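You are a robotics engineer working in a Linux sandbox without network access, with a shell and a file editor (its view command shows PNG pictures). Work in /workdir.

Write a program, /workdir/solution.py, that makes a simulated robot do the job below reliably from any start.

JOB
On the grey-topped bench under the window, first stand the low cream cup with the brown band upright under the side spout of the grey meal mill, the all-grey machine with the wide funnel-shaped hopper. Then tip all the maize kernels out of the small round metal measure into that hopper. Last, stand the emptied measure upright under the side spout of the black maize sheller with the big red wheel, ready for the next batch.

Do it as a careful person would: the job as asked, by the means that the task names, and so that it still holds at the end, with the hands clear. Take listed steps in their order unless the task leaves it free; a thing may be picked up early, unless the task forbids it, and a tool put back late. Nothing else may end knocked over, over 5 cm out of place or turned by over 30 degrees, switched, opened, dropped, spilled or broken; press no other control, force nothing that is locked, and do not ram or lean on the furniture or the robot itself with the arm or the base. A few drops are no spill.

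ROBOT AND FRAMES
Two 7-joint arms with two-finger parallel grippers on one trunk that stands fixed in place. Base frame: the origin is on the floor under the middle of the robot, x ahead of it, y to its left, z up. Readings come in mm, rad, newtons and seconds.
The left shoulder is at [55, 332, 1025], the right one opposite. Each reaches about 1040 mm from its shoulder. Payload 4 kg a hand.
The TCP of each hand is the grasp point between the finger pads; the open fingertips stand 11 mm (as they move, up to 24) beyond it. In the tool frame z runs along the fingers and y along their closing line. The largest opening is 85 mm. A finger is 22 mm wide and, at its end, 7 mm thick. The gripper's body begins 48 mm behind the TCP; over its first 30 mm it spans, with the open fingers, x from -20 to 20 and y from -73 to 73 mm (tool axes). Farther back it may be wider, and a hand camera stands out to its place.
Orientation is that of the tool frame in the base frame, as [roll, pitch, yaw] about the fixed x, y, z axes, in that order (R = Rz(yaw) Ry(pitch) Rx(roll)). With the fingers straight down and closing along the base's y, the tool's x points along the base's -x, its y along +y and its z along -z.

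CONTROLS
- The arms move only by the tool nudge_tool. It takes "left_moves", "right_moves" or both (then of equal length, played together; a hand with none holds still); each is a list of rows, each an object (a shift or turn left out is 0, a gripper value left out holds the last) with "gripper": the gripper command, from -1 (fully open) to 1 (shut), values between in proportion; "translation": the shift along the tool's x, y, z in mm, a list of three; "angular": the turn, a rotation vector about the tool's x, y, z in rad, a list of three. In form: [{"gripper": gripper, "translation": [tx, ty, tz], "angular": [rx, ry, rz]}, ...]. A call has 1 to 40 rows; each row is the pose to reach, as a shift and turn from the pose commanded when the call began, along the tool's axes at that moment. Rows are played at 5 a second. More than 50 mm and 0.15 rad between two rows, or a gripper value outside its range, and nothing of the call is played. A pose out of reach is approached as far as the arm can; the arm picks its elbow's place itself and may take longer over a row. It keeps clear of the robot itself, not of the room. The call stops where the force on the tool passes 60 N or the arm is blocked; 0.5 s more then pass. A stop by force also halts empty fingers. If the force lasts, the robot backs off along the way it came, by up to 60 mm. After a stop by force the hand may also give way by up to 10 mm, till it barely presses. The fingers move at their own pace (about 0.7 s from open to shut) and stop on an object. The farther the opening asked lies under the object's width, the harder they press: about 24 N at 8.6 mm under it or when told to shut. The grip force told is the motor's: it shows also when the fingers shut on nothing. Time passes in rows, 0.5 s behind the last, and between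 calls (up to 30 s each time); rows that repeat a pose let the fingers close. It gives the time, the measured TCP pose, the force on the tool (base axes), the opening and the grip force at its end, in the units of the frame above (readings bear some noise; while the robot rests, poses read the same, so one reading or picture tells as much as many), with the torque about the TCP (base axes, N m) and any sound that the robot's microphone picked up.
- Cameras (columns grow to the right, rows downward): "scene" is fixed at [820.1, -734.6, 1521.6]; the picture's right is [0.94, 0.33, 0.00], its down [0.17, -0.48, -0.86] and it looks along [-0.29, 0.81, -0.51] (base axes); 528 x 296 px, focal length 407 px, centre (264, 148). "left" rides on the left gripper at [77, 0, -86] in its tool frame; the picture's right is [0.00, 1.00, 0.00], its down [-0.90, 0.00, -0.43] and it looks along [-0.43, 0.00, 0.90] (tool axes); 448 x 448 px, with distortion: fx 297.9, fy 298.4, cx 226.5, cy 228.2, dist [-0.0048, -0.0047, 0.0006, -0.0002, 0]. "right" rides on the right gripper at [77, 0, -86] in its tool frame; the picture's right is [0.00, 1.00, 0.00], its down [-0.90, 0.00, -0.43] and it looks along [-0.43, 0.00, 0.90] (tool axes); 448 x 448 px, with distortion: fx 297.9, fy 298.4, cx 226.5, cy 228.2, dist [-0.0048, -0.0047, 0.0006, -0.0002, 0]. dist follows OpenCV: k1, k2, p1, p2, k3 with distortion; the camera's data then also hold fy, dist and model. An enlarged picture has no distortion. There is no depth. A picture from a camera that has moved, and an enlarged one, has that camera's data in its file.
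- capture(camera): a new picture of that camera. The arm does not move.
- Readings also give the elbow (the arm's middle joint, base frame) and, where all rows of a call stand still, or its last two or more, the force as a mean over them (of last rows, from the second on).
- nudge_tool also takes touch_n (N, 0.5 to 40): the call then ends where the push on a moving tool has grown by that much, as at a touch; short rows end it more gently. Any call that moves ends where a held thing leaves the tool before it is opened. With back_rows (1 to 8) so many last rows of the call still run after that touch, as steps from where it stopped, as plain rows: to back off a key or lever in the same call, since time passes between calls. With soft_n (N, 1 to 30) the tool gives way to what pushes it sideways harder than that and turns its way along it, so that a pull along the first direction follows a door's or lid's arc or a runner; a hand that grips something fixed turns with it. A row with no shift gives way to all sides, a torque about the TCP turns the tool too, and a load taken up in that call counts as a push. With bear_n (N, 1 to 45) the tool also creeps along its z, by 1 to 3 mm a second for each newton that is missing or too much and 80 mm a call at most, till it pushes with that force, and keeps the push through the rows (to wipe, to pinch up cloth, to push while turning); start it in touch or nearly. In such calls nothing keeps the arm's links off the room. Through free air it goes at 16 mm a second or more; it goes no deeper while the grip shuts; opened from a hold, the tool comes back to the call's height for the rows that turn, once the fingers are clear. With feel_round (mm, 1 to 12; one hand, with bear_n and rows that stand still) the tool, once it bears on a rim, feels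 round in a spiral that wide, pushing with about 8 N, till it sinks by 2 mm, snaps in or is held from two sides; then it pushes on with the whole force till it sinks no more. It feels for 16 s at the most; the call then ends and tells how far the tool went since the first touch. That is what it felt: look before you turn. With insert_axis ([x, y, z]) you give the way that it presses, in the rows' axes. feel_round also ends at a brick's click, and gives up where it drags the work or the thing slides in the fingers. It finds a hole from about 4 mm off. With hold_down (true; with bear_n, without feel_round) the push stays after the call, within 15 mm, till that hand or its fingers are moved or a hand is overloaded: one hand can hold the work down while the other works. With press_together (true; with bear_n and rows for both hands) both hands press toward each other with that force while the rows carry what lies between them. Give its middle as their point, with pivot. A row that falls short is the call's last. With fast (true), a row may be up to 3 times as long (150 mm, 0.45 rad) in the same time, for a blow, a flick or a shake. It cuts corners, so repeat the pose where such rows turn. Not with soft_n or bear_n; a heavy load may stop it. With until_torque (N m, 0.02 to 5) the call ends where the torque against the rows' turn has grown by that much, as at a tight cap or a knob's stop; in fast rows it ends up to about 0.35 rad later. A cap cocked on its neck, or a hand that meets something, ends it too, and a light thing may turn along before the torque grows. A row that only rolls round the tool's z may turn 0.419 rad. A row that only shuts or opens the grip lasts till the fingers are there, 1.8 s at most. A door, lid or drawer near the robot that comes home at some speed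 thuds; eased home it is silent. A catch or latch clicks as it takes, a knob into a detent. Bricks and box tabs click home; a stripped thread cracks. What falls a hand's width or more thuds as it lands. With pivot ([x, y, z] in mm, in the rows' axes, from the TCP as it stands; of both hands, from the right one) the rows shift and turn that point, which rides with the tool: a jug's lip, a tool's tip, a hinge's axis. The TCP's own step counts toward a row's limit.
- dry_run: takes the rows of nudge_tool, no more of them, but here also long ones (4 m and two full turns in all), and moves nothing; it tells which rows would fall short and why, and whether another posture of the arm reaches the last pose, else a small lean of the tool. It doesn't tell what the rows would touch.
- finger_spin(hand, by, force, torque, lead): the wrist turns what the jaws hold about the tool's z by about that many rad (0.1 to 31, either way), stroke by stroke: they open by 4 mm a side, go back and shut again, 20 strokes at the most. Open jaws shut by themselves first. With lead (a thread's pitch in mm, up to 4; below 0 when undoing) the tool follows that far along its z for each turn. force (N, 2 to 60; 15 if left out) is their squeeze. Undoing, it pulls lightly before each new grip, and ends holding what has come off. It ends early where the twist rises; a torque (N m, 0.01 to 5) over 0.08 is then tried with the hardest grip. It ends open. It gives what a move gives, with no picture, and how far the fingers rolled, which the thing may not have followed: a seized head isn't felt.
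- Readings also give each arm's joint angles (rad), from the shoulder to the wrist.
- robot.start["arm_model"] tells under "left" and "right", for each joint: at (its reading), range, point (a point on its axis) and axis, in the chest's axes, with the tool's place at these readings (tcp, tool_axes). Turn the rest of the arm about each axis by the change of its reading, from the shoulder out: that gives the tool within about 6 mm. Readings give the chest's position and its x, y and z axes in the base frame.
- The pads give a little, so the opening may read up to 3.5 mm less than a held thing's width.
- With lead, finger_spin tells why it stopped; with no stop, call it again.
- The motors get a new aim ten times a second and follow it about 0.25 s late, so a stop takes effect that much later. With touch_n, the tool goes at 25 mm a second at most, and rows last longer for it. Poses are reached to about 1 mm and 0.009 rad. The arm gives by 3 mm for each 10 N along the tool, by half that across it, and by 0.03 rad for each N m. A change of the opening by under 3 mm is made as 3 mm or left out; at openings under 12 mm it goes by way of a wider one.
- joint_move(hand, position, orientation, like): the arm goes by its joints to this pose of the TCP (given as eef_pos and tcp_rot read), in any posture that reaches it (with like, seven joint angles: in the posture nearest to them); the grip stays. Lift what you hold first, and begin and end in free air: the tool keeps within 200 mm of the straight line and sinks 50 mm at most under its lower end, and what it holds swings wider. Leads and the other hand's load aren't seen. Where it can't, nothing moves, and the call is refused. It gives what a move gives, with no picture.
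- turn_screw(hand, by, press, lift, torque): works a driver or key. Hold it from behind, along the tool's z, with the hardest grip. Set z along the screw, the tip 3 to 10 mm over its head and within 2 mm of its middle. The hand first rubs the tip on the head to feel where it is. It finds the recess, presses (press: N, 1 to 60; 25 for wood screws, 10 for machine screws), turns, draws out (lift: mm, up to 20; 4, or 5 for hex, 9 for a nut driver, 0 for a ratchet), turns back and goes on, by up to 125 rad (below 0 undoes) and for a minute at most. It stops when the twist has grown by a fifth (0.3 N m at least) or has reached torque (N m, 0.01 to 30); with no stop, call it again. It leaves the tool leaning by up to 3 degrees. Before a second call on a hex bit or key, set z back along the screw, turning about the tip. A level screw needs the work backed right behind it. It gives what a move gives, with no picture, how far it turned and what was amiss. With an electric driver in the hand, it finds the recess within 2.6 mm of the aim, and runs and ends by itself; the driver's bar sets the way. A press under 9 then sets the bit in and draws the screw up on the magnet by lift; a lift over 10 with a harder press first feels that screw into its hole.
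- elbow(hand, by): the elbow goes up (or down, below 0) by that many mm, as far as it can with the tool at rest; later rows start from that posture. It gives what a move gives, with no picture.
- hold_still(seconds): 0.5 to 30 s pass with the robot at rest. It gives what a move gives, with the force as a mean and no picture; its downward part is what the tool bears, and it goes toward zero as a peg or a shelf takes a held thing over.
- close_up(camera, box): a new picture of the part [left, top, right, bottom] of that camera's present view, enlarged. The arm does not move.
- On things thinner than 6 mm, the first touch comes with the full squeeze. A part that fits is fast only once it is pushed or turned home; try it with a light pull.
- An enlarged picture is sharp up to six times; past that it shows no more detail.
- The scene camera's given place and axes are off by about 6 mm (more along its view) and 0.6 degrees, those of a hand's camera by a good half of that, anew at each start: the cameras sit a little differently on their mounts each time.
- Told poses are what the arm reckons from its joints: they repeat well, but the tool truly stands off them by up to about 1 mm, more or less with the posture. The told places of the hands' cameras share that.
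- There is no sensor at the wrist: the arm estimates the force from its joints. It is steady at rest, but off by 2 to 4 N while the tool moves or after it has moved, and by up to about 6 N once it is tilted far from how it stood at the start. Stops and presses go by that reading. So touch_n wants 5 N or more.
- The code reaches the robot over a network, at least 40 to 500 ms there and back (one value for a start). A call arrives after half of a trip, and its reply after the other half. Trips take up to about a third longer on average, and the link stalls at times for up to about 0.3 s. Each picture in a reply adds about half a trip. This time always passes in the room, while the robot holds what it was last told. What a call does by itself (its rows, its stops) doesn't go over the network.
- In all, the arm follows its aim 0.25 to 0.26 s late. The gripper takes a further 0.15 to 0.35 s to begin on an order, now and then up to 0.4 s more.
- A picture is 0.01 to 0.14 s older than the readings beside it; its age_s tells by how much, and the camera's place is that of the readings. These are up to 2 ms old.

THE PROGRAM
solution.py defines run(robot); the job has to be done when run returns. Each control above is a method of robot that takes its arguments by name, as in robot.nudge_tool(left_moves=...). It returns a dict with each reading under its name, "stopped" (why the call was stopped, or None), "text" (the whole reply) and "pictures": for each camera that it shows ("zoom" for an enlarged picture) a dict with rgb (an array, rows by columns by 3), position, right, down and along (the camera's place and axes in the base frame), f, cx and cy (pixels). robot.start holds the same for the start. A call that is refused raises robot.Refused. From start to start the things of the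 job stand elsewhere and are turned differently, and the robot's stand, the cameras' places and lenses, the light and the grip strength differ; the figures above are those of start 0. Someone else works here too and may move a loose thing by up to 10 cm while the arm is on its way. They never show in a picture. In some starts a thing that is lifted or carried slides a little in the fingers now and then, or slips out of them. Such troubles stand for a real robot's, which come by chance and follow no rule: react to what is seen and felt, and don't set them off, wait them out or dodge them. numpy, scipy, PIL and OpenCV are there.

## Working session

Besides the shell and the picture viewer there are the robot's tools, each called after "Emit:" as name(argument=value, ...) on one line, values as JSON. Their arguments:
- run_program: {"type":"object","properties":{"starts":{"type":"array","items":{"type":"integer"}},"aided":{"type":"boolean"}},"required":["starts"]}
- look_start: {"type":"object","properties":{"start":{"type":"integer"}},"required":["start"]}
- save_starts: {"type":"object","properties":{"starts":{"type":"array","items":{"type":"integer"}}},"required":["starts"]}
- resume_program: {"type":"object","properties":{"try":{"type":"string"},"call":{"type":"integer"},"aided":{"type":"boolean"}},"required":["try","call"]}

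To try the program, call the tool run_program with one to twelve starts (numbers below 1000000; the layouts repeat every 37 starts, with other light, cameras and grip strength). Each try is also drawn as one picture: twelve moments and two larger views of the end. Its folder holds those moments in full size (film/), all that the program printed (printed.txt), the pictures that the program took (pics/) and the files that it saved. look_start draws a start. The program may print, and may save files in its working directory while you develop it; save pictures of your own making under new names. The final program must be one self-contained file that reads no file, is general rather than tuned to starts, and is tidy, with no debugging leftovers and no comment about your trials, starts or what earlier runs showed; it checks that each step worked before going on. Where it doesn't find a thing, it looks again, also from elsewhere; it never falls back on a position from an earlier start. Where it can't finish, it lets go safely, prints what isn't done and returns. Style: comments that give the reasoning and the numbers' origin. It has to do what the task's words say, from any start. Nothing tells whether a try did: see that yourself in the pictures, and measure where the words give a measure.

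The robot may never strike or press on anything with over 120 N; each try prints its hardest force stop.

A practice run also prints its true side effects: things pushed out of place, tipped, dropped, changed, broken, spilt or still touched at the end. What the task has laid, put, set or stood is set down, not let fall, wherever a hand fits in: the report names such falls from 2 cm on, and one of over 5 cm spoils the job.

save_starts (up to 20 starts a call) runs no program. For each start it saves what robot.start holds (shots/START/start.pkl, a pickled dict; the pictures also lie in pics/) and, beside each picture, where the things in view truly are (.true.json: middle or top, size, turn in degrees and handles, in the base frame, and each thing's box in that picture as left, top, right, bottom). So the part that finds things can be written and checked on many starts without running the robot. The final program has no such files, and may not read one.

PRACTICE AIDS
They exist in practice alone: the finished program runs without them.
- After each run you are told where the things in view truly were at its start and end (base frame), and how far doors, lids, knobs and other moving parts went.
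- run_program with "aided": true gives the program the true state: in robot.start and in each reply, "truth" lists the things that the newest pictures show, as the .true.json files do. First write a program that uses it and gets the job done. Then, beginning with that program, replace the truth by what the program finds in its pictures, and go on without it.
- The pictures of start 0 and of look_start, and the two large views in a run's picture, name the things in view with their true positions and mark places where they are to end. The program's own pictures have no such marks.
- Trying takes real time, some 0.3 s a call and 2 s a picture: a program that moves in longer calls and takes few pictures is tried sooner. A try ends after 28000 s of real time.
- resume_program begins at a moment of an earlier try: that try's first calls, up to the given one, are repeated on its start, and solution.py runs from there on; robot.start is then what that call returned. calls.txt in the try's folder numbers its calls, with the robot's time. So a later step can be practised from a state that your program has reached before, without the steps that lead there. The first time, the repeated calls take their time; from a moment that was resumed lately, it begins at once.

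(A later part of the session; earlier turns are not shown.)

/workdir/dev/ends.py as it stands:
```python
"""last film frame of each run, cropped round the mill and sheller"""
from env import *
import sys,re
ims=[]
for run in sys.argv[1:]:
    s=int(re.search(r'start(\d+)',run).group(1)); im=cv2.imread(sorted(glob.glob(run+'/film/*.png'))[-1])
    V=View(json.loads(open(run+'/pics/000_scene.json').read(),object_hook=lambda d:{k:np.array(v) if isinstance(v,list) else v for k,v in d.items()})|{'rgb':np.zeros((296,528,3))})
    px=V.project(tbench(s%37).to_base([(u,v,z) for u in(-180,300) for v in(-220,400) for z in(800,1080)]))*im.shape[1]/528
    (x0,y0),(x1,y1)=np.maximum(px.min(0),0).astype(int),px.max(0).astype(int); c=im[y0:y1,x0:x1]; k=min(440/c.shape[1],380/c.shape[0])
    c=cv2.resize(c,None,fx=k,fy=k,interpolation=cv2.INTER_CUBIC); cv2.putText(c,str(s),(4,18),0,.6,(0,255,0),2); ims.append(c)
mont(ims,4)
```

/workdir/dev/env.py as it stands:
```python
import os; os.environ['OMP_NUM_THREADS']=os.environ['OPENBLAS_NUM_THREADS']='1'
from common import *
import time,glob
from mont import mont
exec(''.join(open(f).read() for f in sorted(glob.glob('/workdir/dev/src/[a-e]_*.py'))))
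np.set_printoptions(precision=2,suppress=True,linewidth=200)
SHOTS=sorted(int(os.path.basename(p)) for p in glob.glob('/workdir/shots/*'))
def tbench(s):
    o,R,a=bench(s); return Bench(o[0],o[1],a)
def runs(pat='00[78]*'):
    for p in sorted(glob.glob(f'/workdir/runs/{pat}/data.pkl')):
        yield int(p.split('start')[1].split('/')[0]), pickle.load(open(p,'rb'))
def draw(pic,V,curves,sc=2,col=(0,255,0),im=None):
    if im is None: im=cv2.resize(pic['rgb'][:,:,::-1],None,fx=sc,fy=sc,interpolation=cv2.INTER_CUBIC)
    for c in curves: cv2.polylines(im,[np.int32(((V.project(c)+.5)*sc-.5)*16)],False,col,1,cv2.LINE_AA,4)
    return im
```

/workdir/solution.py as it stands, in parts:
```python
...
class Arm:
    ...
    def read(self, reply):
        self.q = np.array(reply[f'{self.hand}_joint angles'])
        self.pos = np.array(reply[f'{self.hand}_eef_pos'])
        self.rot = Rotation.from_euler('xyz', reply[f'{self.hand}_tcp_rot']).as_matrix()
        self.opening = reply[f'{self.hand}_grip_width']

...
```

Emit:
run_program(starts=[482,485,488,491,493,497,501,504,505,506,510,515])

```text
start 482: the program ran to its end; ended at 267 s after 137 calls; force stops 0; side effects: none; picture: runs/041_start482/film.png
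truly, at the start (base frame, mm): cider cup middle [856.0, 285.0, 829.0], turned 76.0 degrees; meal mill cup spot top [650.0, 32.0, 800.0], turned -90.0 degrees; maize measure middle [726.0, 395.0, 835.0], turned 82.0 degrees; meal mill hopper middle [650.0, 150.0, 1029.0], turned -90.0 degrees; sheller cup spot top [650.0, 400.0, 800.0], turned -90.0 degrees; sheller crank middle [588.0, 540.0, 945.0], turned to -0.0 degrees (shut 0.0, open 360.0); meal mill crank middle [545.0, 150.0, 875.0], turned to 0.0 degrees (shut 0.0, open 360.0); sausage filler crank middle [528.0, -150.0, 862.0], turned to 0.0 degrees (shut 0.0, open 360.0); egg middle [528.0, -610.0, 824.0], turned -13.0 degrees
truly, at the end (base frame, mm): cider cup middle [639.0, 38.0, 829.0], turned 131.0 degrees; meal mill cup spot top [650.0, 32.0, 800.0], turned -90.0 degrees; maize measure middle [646.0, 400.0, 835.0], turned 31.0 degrees; meal mill hopper middle [650.0, 150.0, 1029.0], turned -90.0 degrees; sheller cup spot top [650.0, 400.0, 800.0], turned -90.0 degrees; sheller crank middle [588.0, 540.0, 945.0], turned to -0.0 degrees (shut 0.0, open 360.0); meal mill crank middle [545.0, 150.0, 875.0], turned to 0.0 degrees (shut 0.0, open 360.0); sausage filler crank middle [528.0, -150.0, 862.0], turned to 0.0 degrees (shut 0.0, open 360.0); egg middle [528.0, -610.0, 824.0], turned -13.0 degrees
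truly, parts that move: sheller crank turns from 0 (shut) to 360 (open) degrees: -0 at the start, -0 to -0 on the way, -0 at the end; meal mill crank turns from 0 (shut) to 360 (open) degrees: 0 at the start, 0 to 0 on the way, 0 at the end; sausage filler crank turns from 0 (shut) to 360 (open) degrees: 0 at the start, 0 to 0 on the way, 0 at the end
The job is done.

start 485: the program ran to its end; ended at 254 s after 146 calls; force stops 0; side effects: none; picture: runs/041_start485/film.png
truly, at the start (base frame, mm): cider cup middle [853.0, -574.0, 829.0], turned 5.0 degrees; meal mill cup spot top [482.0, -437.0, 800.0], turned -135.0 degrees; maize measure middle [790.0, -274.0, 835.0], turned -28.0 degrees; meal mill hopper middle [566.0, -354.0, 1029.0], turned -135.0 degrees; sheller cup spot top [742.0, -177.0, 800.0], turned -135.0 degrees; meal mill crank middle [491.0, -279.0, 875.0], turned to 0.0 degrees (shut 0.0, open 360.0); sausage filler crank middle [267.0, -479.0, 862.0], turned to 0.0 degrees (shut 0.0, open 360.0)
truly, at the end (base frame, mm): cider cup middle [480.0, -422.0, 829.0], turned 100.0 degrees; meal mill cup spot top [482.0, -437.0, 800.0], turned -135.0 degrees; maize measure middle [746.0, -176.0, 835.0], turned -97.0 degrees; meal mill hopper middle [566.0, -354.0, 1029.0], turned -135.0 degrees; meal mill crank middle [491.0, -279.0, 875.0], turned to 0.0 degrees (shut 0.0, open 360.0); sausage filler crank middle [267.0, -479.0, 862.0], turned to 0.0 degrees (shut 0.0, open 360.0)
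truly, parts that move: meal mill crank turns from 0 (shut) to 360 (open) degrees: 0 at the start, 0 to 0 on the way, 0 at the end; sausage filler crank turns from 0 (shut) to 360 (open) degrees: 0 at the start, 0 to 0 on the way, 0 at the end; sheller crank turns from 0 (shut) to 360 (open) degrees: -0 at the start, -0 to -0 on the way, -0 at the end
Setback: the measure has slipped out of the fingers.
The job is done.

start 488: the program ran to its end; ended at 224 s after 146 calls; force stops 0; side effects: none; picture: runs/041_start488/film.png
truly, at the start (base frame, mm): cider cup middle [800.0, 247.0, 829.0], turned -107.0 degrees; meal mill cup spot top [650.0, -68.0, 800.0], turned -90.0 degrees; maize measure middle [789.0, 439.0, 835.0], turned -61.0 degrees; meal mill hopper middle [650.0, 50.0, 1029.0], turned -90.0 degrees; sheller cup spot top [650.0, 300.0, 800.0], turned -90.0 degrees; sheller crank middle [588.0, 440.0, 945.0], turned to -0.0 degrees (shut 0.0, open 360.0); sausage filler crank middle [528.0, -250.0, 862.0], turned to 0.0 degrees (shut 0.0, open 360.0); meal mill crank middle [545.0, 50.0, 875.0], turned to 0.0 degrees (shut 0.0, open 360.0)
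truly, at the end (base frame, mm): cider cup middle [648.0, -82.0, 829.0], turned -106.0 degrees; meal mill cup spot top [650.0, -68.0, 800.0], turned -90.0 degrees; maize measure middle [652.0, 303.0, 835.0], turned -87.0 degrees; meal mill hopper middle [650.0, 50.0, 1029.0], turned -90.0 degrees; sheller crank middle [588.0, 440.0, 945.0], turned to -0.0 degrees (shut 0.0, open 360.0); sausage filler crank middle [528.0, -250.0, 862.0], turned to 0.0 degrees (shut 0.0, open 360.0); meal mill crank middle [545.0, 50.0, 875.0], turned to 0.0 degrees (shut 0.0, open 360.0)
truly, parts that move: sheller crank turns from 0 (shut) to 360 (open) degrees: -0 at the start, -0 to -0 on the way, -0 at the end; sausage filler crank turns from 0 (shut) to 360 (open) degrees: 0 at the start, 0 to 0 on the way, 0 at the end; meal mill crank turns from 0 (shut) to 360 (open) degrees: 0 at the start, 0 to 0 on the way, 0 at the end; separator milk cock turns from 0 (shut) to 30 (open) degrees: -0 at the start, -0 to -0 on the way, -0 at the end
The job is done.

start 491: the program ran to its end; ended at 277 s after 154 calls; force stops 0; side effects: none; picture: runs/041_start491/film.png
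truly, at the start (base frame, mm): cider cup middle [948.0, -52.0, 829.0], turned -170.0 degrees; meal mill cup spot top [650.0, -268.0, 800.0], turned -90.0 degrees; maize measure middle [785.0, 6.0, 835.0], turned -102.0 degrees; meal mill hopper middle [650.0, -150.0, 1029.0], turned -90.0 degrees; sheller cup spot top [650.0, 100.0, 800.0], turned -90.0 degrees; sheller crank middle [588.0, 240.0, 945.0], turned to -0.0 degrees (shut 0.0, open 360.0); sausage filler crank middle [528.0, -450.0, 862.0], turned to 0.0 degrees (shut 0.0, open 360.0); meal mill crank middle [545.0, -150.0, 875.0], turned to 0.0 degrees (shut 0.0, open 360.0)
truly, at the end (base frame, mm): cider cup middle [634.0, -263.0, 829.0], turned 159.0 degrees; meal mill cup spot top [650.0, -268.0, 800.0], turned -90.0 degrees; maize measure middle [651.0, 103.0, 835.0], turned -46.0 degrees; meal mill hopper middle [650.0, -150.0, 1029.0], turned -90.0 degrees; sheller cup spot top [650.0, 100.0, 800.0], turned -90.0 degrees; sheller crank middle [588.0, 240.0, 945.0], turned to -0.0 degrees (shut 0.0, open 360.0); sausage filler crank middle [528.0, -450.0, 862.0], turned to 0.0 degrees (shut 0.0, open 360.0); meal mill crank middle [545.0, -150.0, 875.0], turned to 0.0 degrees (shut 0.0, open 360.0)
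truly, parts that move: sheller crank turns from 0 (shut) to 360 (open) degrees: -0 at the start, -0 to -0 on the way, -0 at the end; sausage filler crank turns from 0 (shut) to 360 (open) degrees: 0 at the start, 0 to 0 on the way, 0 at the end; meal mill crank turns from 0 (shut) to 360 (open) degrees: 0 at the start, 0 to 0 on the way, 0 at the end
The job is done.

start 493: the program ran to its end; ended at 285 s after 157 calls; force stops 0; side effects: none; picture: runs/041_start493/film.png
truly, at the start (base frame, mm): cider cup middle [777.0, 306.0, 829.0], turned 143.0 degrees; meal mill cup spot top [650.0, -68.0, 800.0], turned -90.0 degrees; maize measure middle [812.0, 487.0, 835.0], turned -103.0 degrees; meal mill hopper middle [650.0, 50.0, 1029.0], turned -90.0 degrees; sheller cup spot top [650.0, 300.0, 800.0], turned -90.0 degrees; sheller crank middle [588.0, 440.0, 945.0], turned to -0.0 degrees (shut 0.0, open 360.0); sausage filler crank middle [528.0, -250.0, 862.0], turned to 0.0 degrees (shut 0.0, open 360.0); meal mill crank middle [545.0, 50.0, 875.0], turned to 0.0 degrees (shut 0.0, open 360.0)
truly, at the end (base frame, mm): cider cup middle [634.0, -62.0, 829.0], turned 139.0 degrees; meal mill cup spot top [650.0, -68.0, 800.0], turned -90.0 degrees; maize measure middle [652.0, 302.0, 835.0], turned -130.0 degrees; meal mill hopper middle [650.0, 50.0, 1029.0], turned -90.0 degrees; sheller crank middle [588.0, 440.0, 945.0], turned to -0.0 degrees (shut 0.0, open 360.0); sausage filler crank middle [528.0, -250.0, 862.0], turned to 0.0 degrees (shut 0.0, open 360.0); meal mill crank middle [545.0, 50.0, 875.0], turned to 0.0 degrees (shut 0.0, open 360.0)
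truly, parts that move: sheller crank turns from 0 (shut) to 360 (open) degrees: -0 at the start, -0 to -0 on the way, -0 at the end; sausage filler crank turns from 0 (shut) to 360 (open) degrees: 0 at the start, 0 to 0 on the way, 0 at the end; meal mill crank turns from 0 (shut) to 360 (open) degrees: 0 at the start, 0 to 0 on the way, 0 at the end; separator milk cock turns from 0 (shut) to 30 (open) degrees: -0 at the start, -0 to -0 on the way, -0 at the end
Setback: the cup has slipped out of the fingers.
The job is done.

start 497: the program ran to its end; ended at 302 s after 174 calls; force stops 0; side effects: none; picture: runs/041_start497/film.png
truly, at the start (base frame, mm): cider cup middle [888.0, 151.0, 829.0], turned 57.0 degrees; meal mill cup spot top [650.0, -68.0, 800.0], turned -90.0 degrees; maize measure middle [709.0, 305.0, 835.0], turned -166.0 degrees; meal mill hopper middle [650.0, 50.0, 1029.0], turned -90.0 degrees; sheller cup spot top [650.0, 300.0, 800.0], turned -90.0 degrees; sheller crank middle [588.0, 440.0, 945.0], turned to -0.0 degrees (shut 0.0, open 360.0); sausage filler crank middle [528.0, -250.0, 862.0], turned to 0.0 degrees (shut 0.0, open 360.0); meal mill crank middle [545.0, 50.0, 875.0], turned to 0.0 degrees (shut 0.0, open 360.0)
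truly, at the end (base frame, mm): cider cup middle [668.0, -64.0, 829.0], turned 18.0 degrees; meal mill cup spot top [650.0, -68.0, 800.0], turned -90.0 degrees; maize measure middle [647.0, 305.0, 835.0], turned 134.0 degrees; meal mill hopper middle [650.0, 50.0, 1029.0], turned -90.0 degrees; sheller cup spot top [650.0, 300.0, 800.0], turned -90.0 degrees; sheller crank middle [588.0, 440.0, 945.0], turned to -0.0 degrees (shut 0.0, open 360.0); sausage filler crank middle [528.0, -250.0, 862.0], turned to 0.0 degrees (shut 0.0, open 360.0); meal mill crank middle [545.0, 50.0, 875.0], turned to 0.0 degrees (shut 0.0, open 360.0)
truly, parts that move: sheller crank turns from 0 (shut) to 360 (open) degrees: -0 at the start, -0 to -0 on the way, -0 at the end; sausage filler crank turns from 0 (shut) to 360 (open) degrees: 0 at the start, 0 to 0 on the way, 0 at the end; meal mill crank turns from 0 (shut) to 360 (open) degrees: 0 at the start, 0 to 0 on the way, 0 at the end
The job is done.

start 501: the program ran to its end; ended at 349 s after 144 calls; force stops 0; side effects: none; picture: runs/041_start501/film.png
truly, at the start (base frame, mm): cider cup middle [998.0, -29.0, 829.0], turned 180.0 degrees; meal mill cup spot top [650.0, -268.0, 800.0], turned -90.0 degrees; maize measure middle [724.0, 17.0, 835.0], turned 111.0 degrees; meal mill hopper middle [650.0, -150.0, 1029.0], turned -90.0 degrees; sheller cup spot top [650.0, 100.0, 800.0], turned -90.0 degrees; sheller crank middle [588.0, 240.0, 945.0], turned to -0.0 degrees (shut 0.0, open 360.0); sausage filler crank middle [528.0, -450.0, 862.0], turned to 0.0 degrees (shut 0.0, open 360.0); meal mill crank middle [545.0, -150.0, 875.0], turned to 0.0 degrees (shut 0.0, open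 360.0)
truly, at the end (base frame, mm): cider cup middle [634.0, -266.0, 829.0], turned 170.0 degrees; meal mill cup spot top [650.0, -268.0, 800.0], turned -90.0 degrees; maize measure middle [651.0, 99.0, 835.0], turned 157.0 degrees; meal mill hopper middle [650.0, -150.0, 1029.0], turned -90.0 degrees; sheller crank middle [588.0, 240.0, 945.0], turned to -0.0 degrees (shut 0.0, open 360.0); sausage filler crank middle [528.0, -450.0, 862.0], turned to 0.0 degrees (shut 0.0, open 360.0); meal mill crank middle [545.0, -150.0, 875.0], turned to 0.0 degrees (shut 0.0, open 360.0)
truly, parts that move: sheller crank turns from 0 (shut) to 360 (open) degrees: -0 at the start, -0 to -0 on the way, -0 at the end; sausage filler crank turns from 0 (shut) to 360 (open) degrees: 0 at the start, 0 to 0 on the way, 0 at the end; meal mill crank turns from 0 (shut) to 360 (open) degrees: 0 at the start, 0 to 0 on the way, 0 at the end
The job is done.

start 504: the program ran to its end; ended at 391 s after 227 calls; force stops 0; side effects: none; picture: runs/041_start504/film.png
truly, at the start (base frame, mm): cider cup middle [1006.0, -58.0, 829.0], turned 70.0 degrees; meal mill cup spot top [700.0, -318.0, 800.0], turned -90.0 degrees; maize measure middle [828.0, 2.0, 835.0], turned -99.0 degrees; meal mill hopper middle [700.0, -200.0, 1029.0], turned -90.0 degrees; sheller cup spot top [700.0, 50.0, 800.0], turned -90.0 degrees; sheller crank middle [638.0, 190.0, 945.0], turned to -0.0 degrees (shut 0.0, open 360.0); meal mill crank middle [595.0, -200.0, 875.0], turned to 0.0 degrees (shut 0.0, open 360.0); sausage filler crank middle [578.0, -500.0, 862.0], turned to 0.0 degrees (shut 0.0, open 360.0)
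truly, at the end (base frame, mm): cider cup middle [691.0, -309.0, 829.0], turned 151.0 degrees; meal mill cup spot top [700.0, -318.0, 800.0], turned -90.0 degrees; maize measure middle [703.0, 53.0, 835.0], turned -66.0 degrees; meal mill hopper middle [700.0, -200.0, 1029.0], turned -90.0 degrees; sheller cup spot top [700.0, 50.0, 800.0], turned -90.0 degrees; sheller crank middle [638.0, 190.0, 945.0], turned to -0.0 degrees (shut 0.0, open 360.0); meal mill crank middle [595.0, -200.0, 875.0], turned to 0.0 degrees (shut 0.0, open 360.0); sausage filler crank middle [578.0, -500.0, 862.0], turned to 0.0 degrees (shut 0.0, open 360.0)
truly, parts that move: sheller crank turns from 0 (shut) to 360 (open) degrees: -0 at the start, -0 to -0 on the way, -0 at the end; meal mill crank turns from 0 (shut) to 360 (open) degrees: 0 at the start, 0 to 0 on the way, 0 at the end; sausage filler crank turns from 0 (shut) to 360 (open) degrees: 0 at the start, 0 to 0 on the way, 0 at the end; separator milk cock turns from 0 (shut) to 30 (open) degrees: -0 at the start, -0 to -0 on the way, -0 at the end
Setback: the measure has slipped out of the fingers.
The job is done.

start 505: the program ran to its end; ended at 348 s after 180 calls; force stops 0; side effects: none; picture: runs/041_start505/film.png
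truly, at the start (base frame, mm): cider cup middle [963.0, 153.0, 829.0], turned 83.0 degrees; meal mill cup spot top [650.0, -168.0, 800.0], turned -90.0 degrees; maize measure middle [769.0, 202.0, 835.0], turned 8.0 degrees; meal mill hopper middle [650.0, -50.0, 1029.0], turned -90.0 degrees; sheller cup spot top [650.0, 200.0, 800.0], turned -90.0 degrees; sheller crank middle [588.0, 340.0, 945.0], turned to -0.0 degrees (shut 0.0, open 360.0); sausage filler crank middle [528.0, -350.0, 862.0], turned to 0.0 degrees (shut 0.0, open 360.0); meal mill crank middle [545.0, -50.0, 875.0], turned to 0.0 degrees (shut 0.0, open 360.0)
truly, at the end (base frame, mm): cider cup middle [662.0, -169.0, 829.0], turned -11.0 degrees; meal mill cup spot top [650.0, -168.0, 800.0], turned -90.0 degrees; maize measure middle [649.0, 203.0, 835.0], turned 28.0 degrees; meal mill hopper middle [650.0, -50.0, 1029.0], turned -90.0 degrees; sheller crank middle [588.0, 340.0, 945.0], turned to -0.0 degrees (shut 0.0, open 360.0); sausage filler crank middle [528.0, -350.0, 862.0], turned to 0.0 degrees (shut 0.0, open 360.0); meal mill crank middle [545.0, -50.0, 875.0], turned to 0.0 degrees (shut 0.0, open 360.0)
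truly, parts that move: sheller crank turns from 0 (shut) to 360 (open) degrees: -0 at the start, -0 to -0 on the way, -0 at the end; sausage filler crank turns from 0 (shut) to 360 (open) degrees: 0 at the start, 0 to 0 on the way, 0 at the end; meal mill crank turns from 0 (shut) to 360 (open) degrees: 0 at the start, 0 to 0 on the way, 0 at the end
Setback: the cup is no longer where it stood.
The job is done.

start 506: the program ran to its end; ended at 201 s after 112 calls; force stops 0; side effects: none; picture: runs/041_start506/film.png
truly, at the start (base frame, mm): cider cup middle [531.0, 626.0, 829.0], turned 5.0 degrees; meal mill cup spot top [578.0, 412.0, 800.0], turned -45.0 degrees; maize measure middle [298.0, 844.0, 835.0], turned 36.0 degrees; meal mill hopper middle [495.0, 495.0, 1029.0], turned -45.0 degrees; sheller cup spot top [318.0, 672.0, 800.0], turned -45.0 degrees; sheller crank middle [175.0, 727.0, 945.0], turned to -0.0 degrees (shut 0.0, open 360.0); meal mill crank middle [420.0, 420.0, 875.0], turned to 0.0 degrees (shut 0.0, open 360.0)
truly, at the end (base frame, mm): cider cup middle [585.0, 424.0, 829.0], turned 76.0 degrees; meal mill cup spot top [578.0, 412.0, 800.0], turned -45.0 degrees; maize measure middle [318.0, 672.0, 835.0], turned 50.0 degrees; meal mill hopper middle [495.0, 495.0, 1029.0], turned -45.0 degrees; sheller cup spot top [318.0, 672.0, 800.0], turned -45.0 degrees; sheller crank middle [175.0, 727.0, 945.0], turned to -0.0 degrees (shut 0.0, open 360.0); meal mill crank middle [420.0, 420.0, 875.0], turned to 0.0 degrees (shut 0.0, open 360.0)
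truly, parts that move: sheller crank turns from 0 (shut) to 360 (open) degrees: -0 at the start, -0 to -0 on the way, -0 at the end; meal mill crank turns from 0 (shut) to 360 (open) degrees: 0 at the start, 0 to 0 on the way, 0 at the end; sausage filler crank turns from 0 (shut) to 360 (open) degrees: 0 at the start, 0 to 0 on the way, 0 at the end
The job is done.

start 510: the program ran to its end; ended at 382 s after 207 calls; force stops 0; side effects: none; picture: runs/041_start510/film.png
truly, at the start (base frame, mm): cider cup middle [994.0, 27.0, 829.0], turned -2.0 degrees; meal mill cup spot top [700.0, -218.0, 800.0], turned -90.0 degrees; maize measure middle [811.0, 66.0, 835.0], turned 104.0 degrees; meal mill hopper middle [700.0, -100.0, 1029.0], turned -90.0 degrees; sheller cup spot top [700.0, 150.0, 800.0], turned -90.0 degrees; sheller crank middle [638.0, 290.0, 945.0], turned to -0.0 degrees (shut 0.0, open 360.0); sausage filler crank middle [578.0, -400.0, 862.0], turned to 0.0 degrees (shut 0.0, open 360.0); meal mill crank middle [595.0, -100.0, 875.0], turned to 0.0 degrees (shut 0.0, open 360.0)
truly, at the end (base frame, mm): cider cup middle [713.0, -221.0, 829.0], turned -9.0 degrees; meal mill cup spot top [700.0, -218.0, 800.0], turned -90.0 degrees; maize measure middle [700.0, 150.0, 835.0], turned 127.0 degrees; meal mill hopper middle [700.0, -100.0, 1029.0], turned -90.0 degrees; sheller crank middle [638.0, 290.0, 945.0], turned to -0.0 degrees (shut 0.0, open 360.0); sausage filler crank middle [578.0, -400.0, 862.0], turned to 0.0 degrees (shut 0.0, open 360.0); meal mill crank middle [595.0, -100.0, 875.0], turned to 0.0 degrees (shut 0.0, open 360.0)
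truly, parts that move: sheller crank turns from 0 (shut) to 360 (open) degrees: -0 at the start, -0 to -0 on the way, -0 at the end; sausage filler crank turns from 0 (shut) to 360 (open) degrees: 0 at the start, 0 to 0 on the way, 0 at the end; meal mill crank turns from 0 (shut) to 360 (open) degrees: 0 at the start, 0 to 0 on the way, 0 at the end; separator milk cock turns from 0 (shut) to 30 (open) degrees: -0 at the start, -0 to -0 on the way, -0 at the end; separator crank turns from 0 (shut) to 360 (open) degrees: 0 at the start, 0 to 0 on the way, 0 at the end
Setback: the cup is no longer where it stood.
The job is done.

start 515: the program ran to its end; ended at 198 s after 127 calls; force stops 0; side effects: none; picture: runs/041_start515/film.png
truly, at the start (base frame, mm): cider cup middle [393.0, 770.0, 829.0], turned -60.0 degrees; meal mill cup spot top [508.0, 482.0, 800.0], turned -45.0 degrees; maize measure middle [519.0, 840.0, 835.0], turned -11.0 degrees; meal mill hopper middle [424.0, 566.0, 1029.0], turned -45.0 degrees; sheller cup spot top [247.0, 742.0, 800.0], turned -45.0 degrees; sheller crank middle [105.0, 797.0, 945.0], turned to -0.0 degrees (shut 0.0, open 360.0); meal mill crank middle [350.0, 491.0, 875.0], turned to 0.0 degrees (shut 0.0, open 360.0)
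truly, at the end (base frame, mm): cider cup middle [501.0, 474.0, 829.0], turned -129.0 degrees; meal mill cup spot top [508.0, 482.0, 800.0], turned -45.0 degrees; maize measure middle [245.0, 742.0, 835.0], turned 62.0 degrees; meal mill hopper middle [424.0, 566.0, 1029.0], turned -45.0 degrees; sheller cup spot top [247.0, 742.0, 800.0], turned -45.0 degrees; sheller crank middle [105.0, 797.0, 945.0], turned to -0.0 degrees (shut 0.0, open 360.0); meal mill crank middle [350.0, 491.0, 875.0], turned to 0.0 degrees (shut 0.0, open 360.0)
truly, parts that move: sheller crank turns from 0 (shut) to 360 (open) degrees: -0 at the start, -0 to -0 on the way, -0 at the end; meal mill crank turns from 0 (shut) to 360 (open) degrees: 0 at the start, 0 to 0 on the way, 0 at the end; sausage filler crank turns from 0 (shut) to 360 (open) degrees: 0 at the start, 0 to 0 on the way, 0 at the end
The job is done.
```

```bash
cd /workdir/dev; md5sum ../solution.py ../runs/041_start*/solution.py | cut -c1-32 | sort | uniq -c; grep -nE "open\(|pickle|truth|import os|TODO" ../solution.py; cat ../runs/041_start*/printed.txt | sort | uniq -c
python3 - <<'E'
import numpy as np
# start, cup middle, turn, mill spot, measure middle, sheller spot: copied from the run's report
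R=[(482,639,38,131,650,32,646,400,650,400),(485,480,-422,100,482,-437,746,-176,742,-177),(488,648,-82,-106,650,-68,652,303,650,300),
(491,634,-263,159,650,-268,651,103,650,100),(493,634,-62,139,650,-68,652,302,650,300),(497,668,-64,18,650,-68,647,305,650,300),
(501,634,-266,170,650,-268,651,99,650,100),(504,691,-309,151,700,-318,703,53,700,50),(505,662,-169,-11,650,-168,649,203,650,200),
(506,585,424,76,578,412,318,672,318,672),(510,713,-221,-9,700,-218,700,150,700,150),(515,501,474,-129,508,482,245,742,247,742)]
for s,x,y,a,gx,gy,mx,my,hx,hy in R:
    a=np.radians(a); print(s,'cup axis off %.0f'%np.hypot(x-12*np.cos(a)-gx,y-12*np.sin(a)-gy),'measure off %.0f'%np.hypot(mx-hx,my-hy))
E
python3 ends.py ../runs/041_start*
```

```text
     13 c7d7d088893246a5faee55ef2312d702
      1 Setback: the cup has slipped out of the fingers.
      2 Setback: the cup is no longer where it stood.
      2 Setback: the measure has slipped out of the fingers.
     12 The job is done.
482 cup axis off 4 measure off 4
485 cup axis off 3 measure off 4
488 cup axis off 3 measure off 4
491 cup axis off 5 measure off 3
493 cup axis off 7 measure off 3
497 cup axis off 7 measure off 6
501 cup axis off 4 measure off 1
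504 cup axis off 4 measure off 4
505 cup axis off 1 measure off 3
506 cup axis off 4 measure off 0
510 cup axis off 2 measure off 0
515 cup axis off 1 measure off 2
```

View /workdir/dev/m.png

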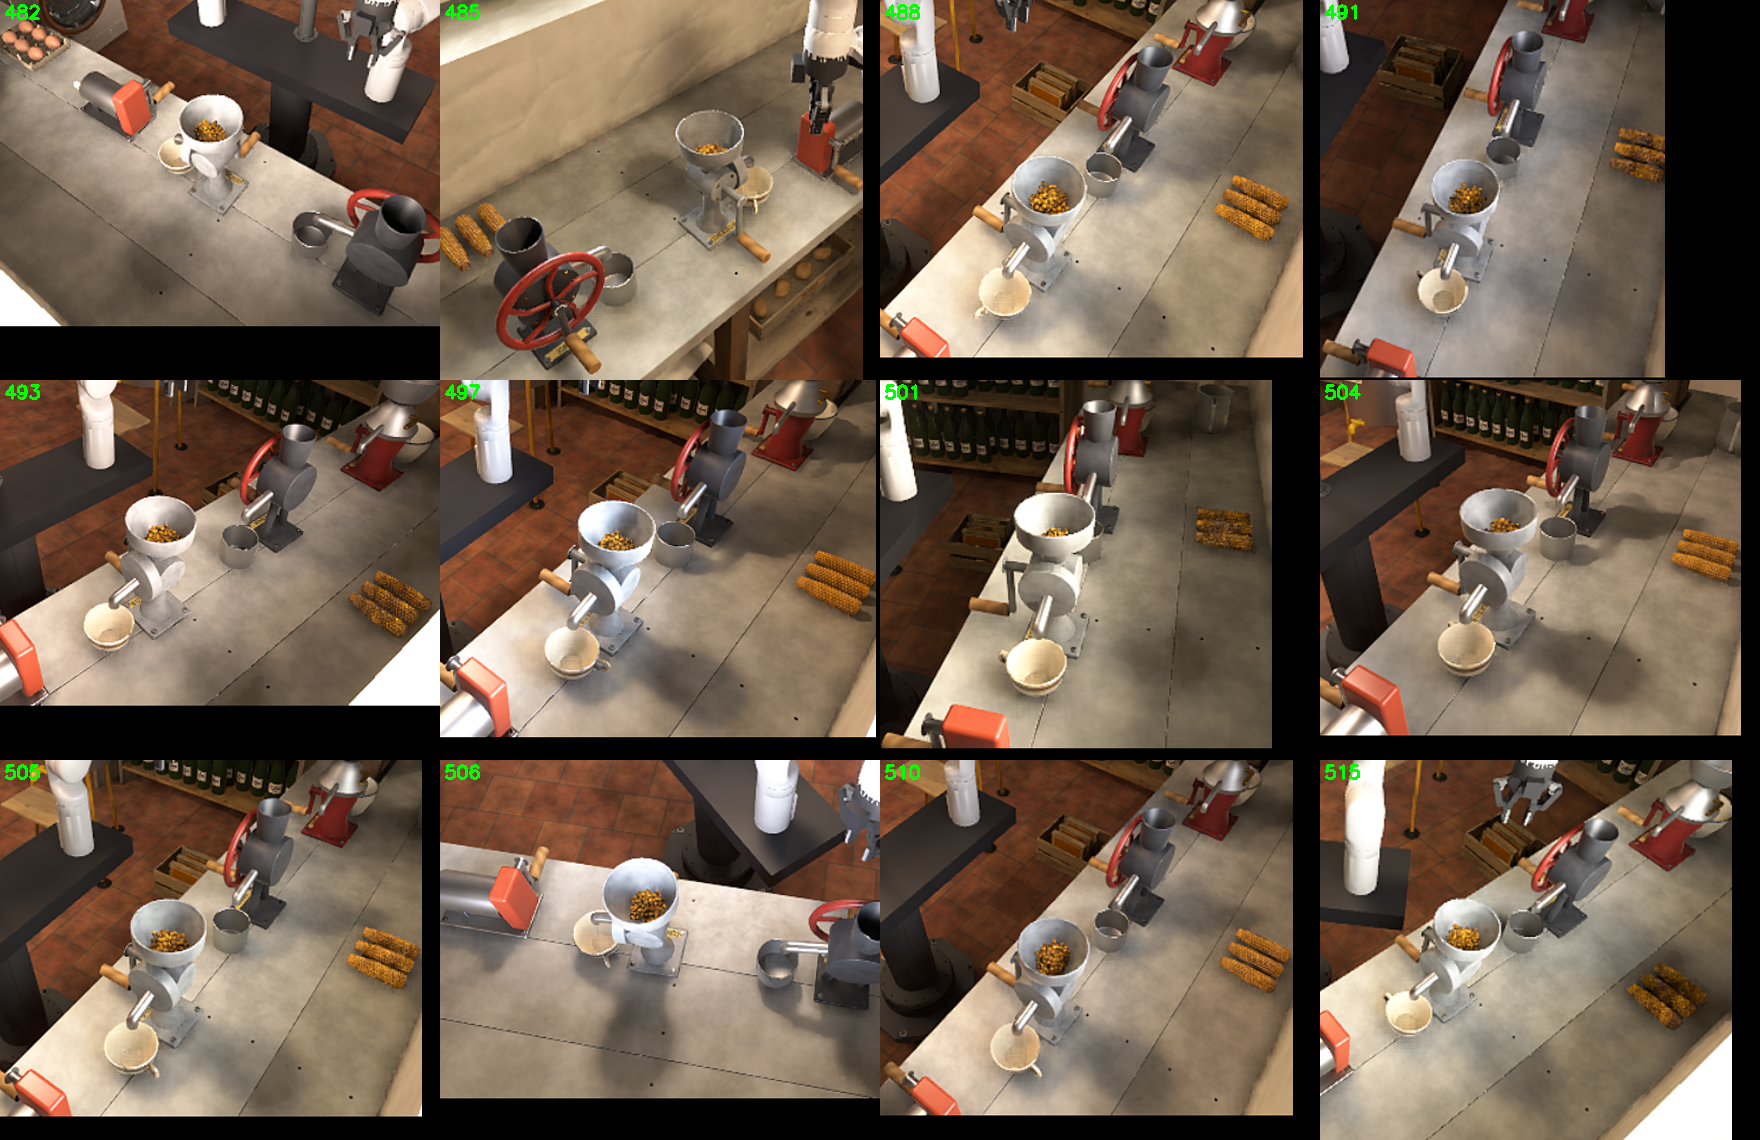

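```bash
cd /workdir && md5sum solution.py dev/final_v6.py && wc -l solution.py && python3 -c "import ast;t=ast.parse(open('solution.py').read());print('run defined:', any(getattr(n,'name','')=='run' for n in t.body))" && (grep -nE "open\(|pickle|truth|imwrite|imread|np\.load|np\.save" solution.py || echo "no file access or truth use")
```

```text
c7d7d088893246a5faee55ef2312d702  solution.py
c7d7d088893246a5faee55ef2312d702  dev/final_v6.py
1789 solution.py
run defined: True
no file access or truth use
```

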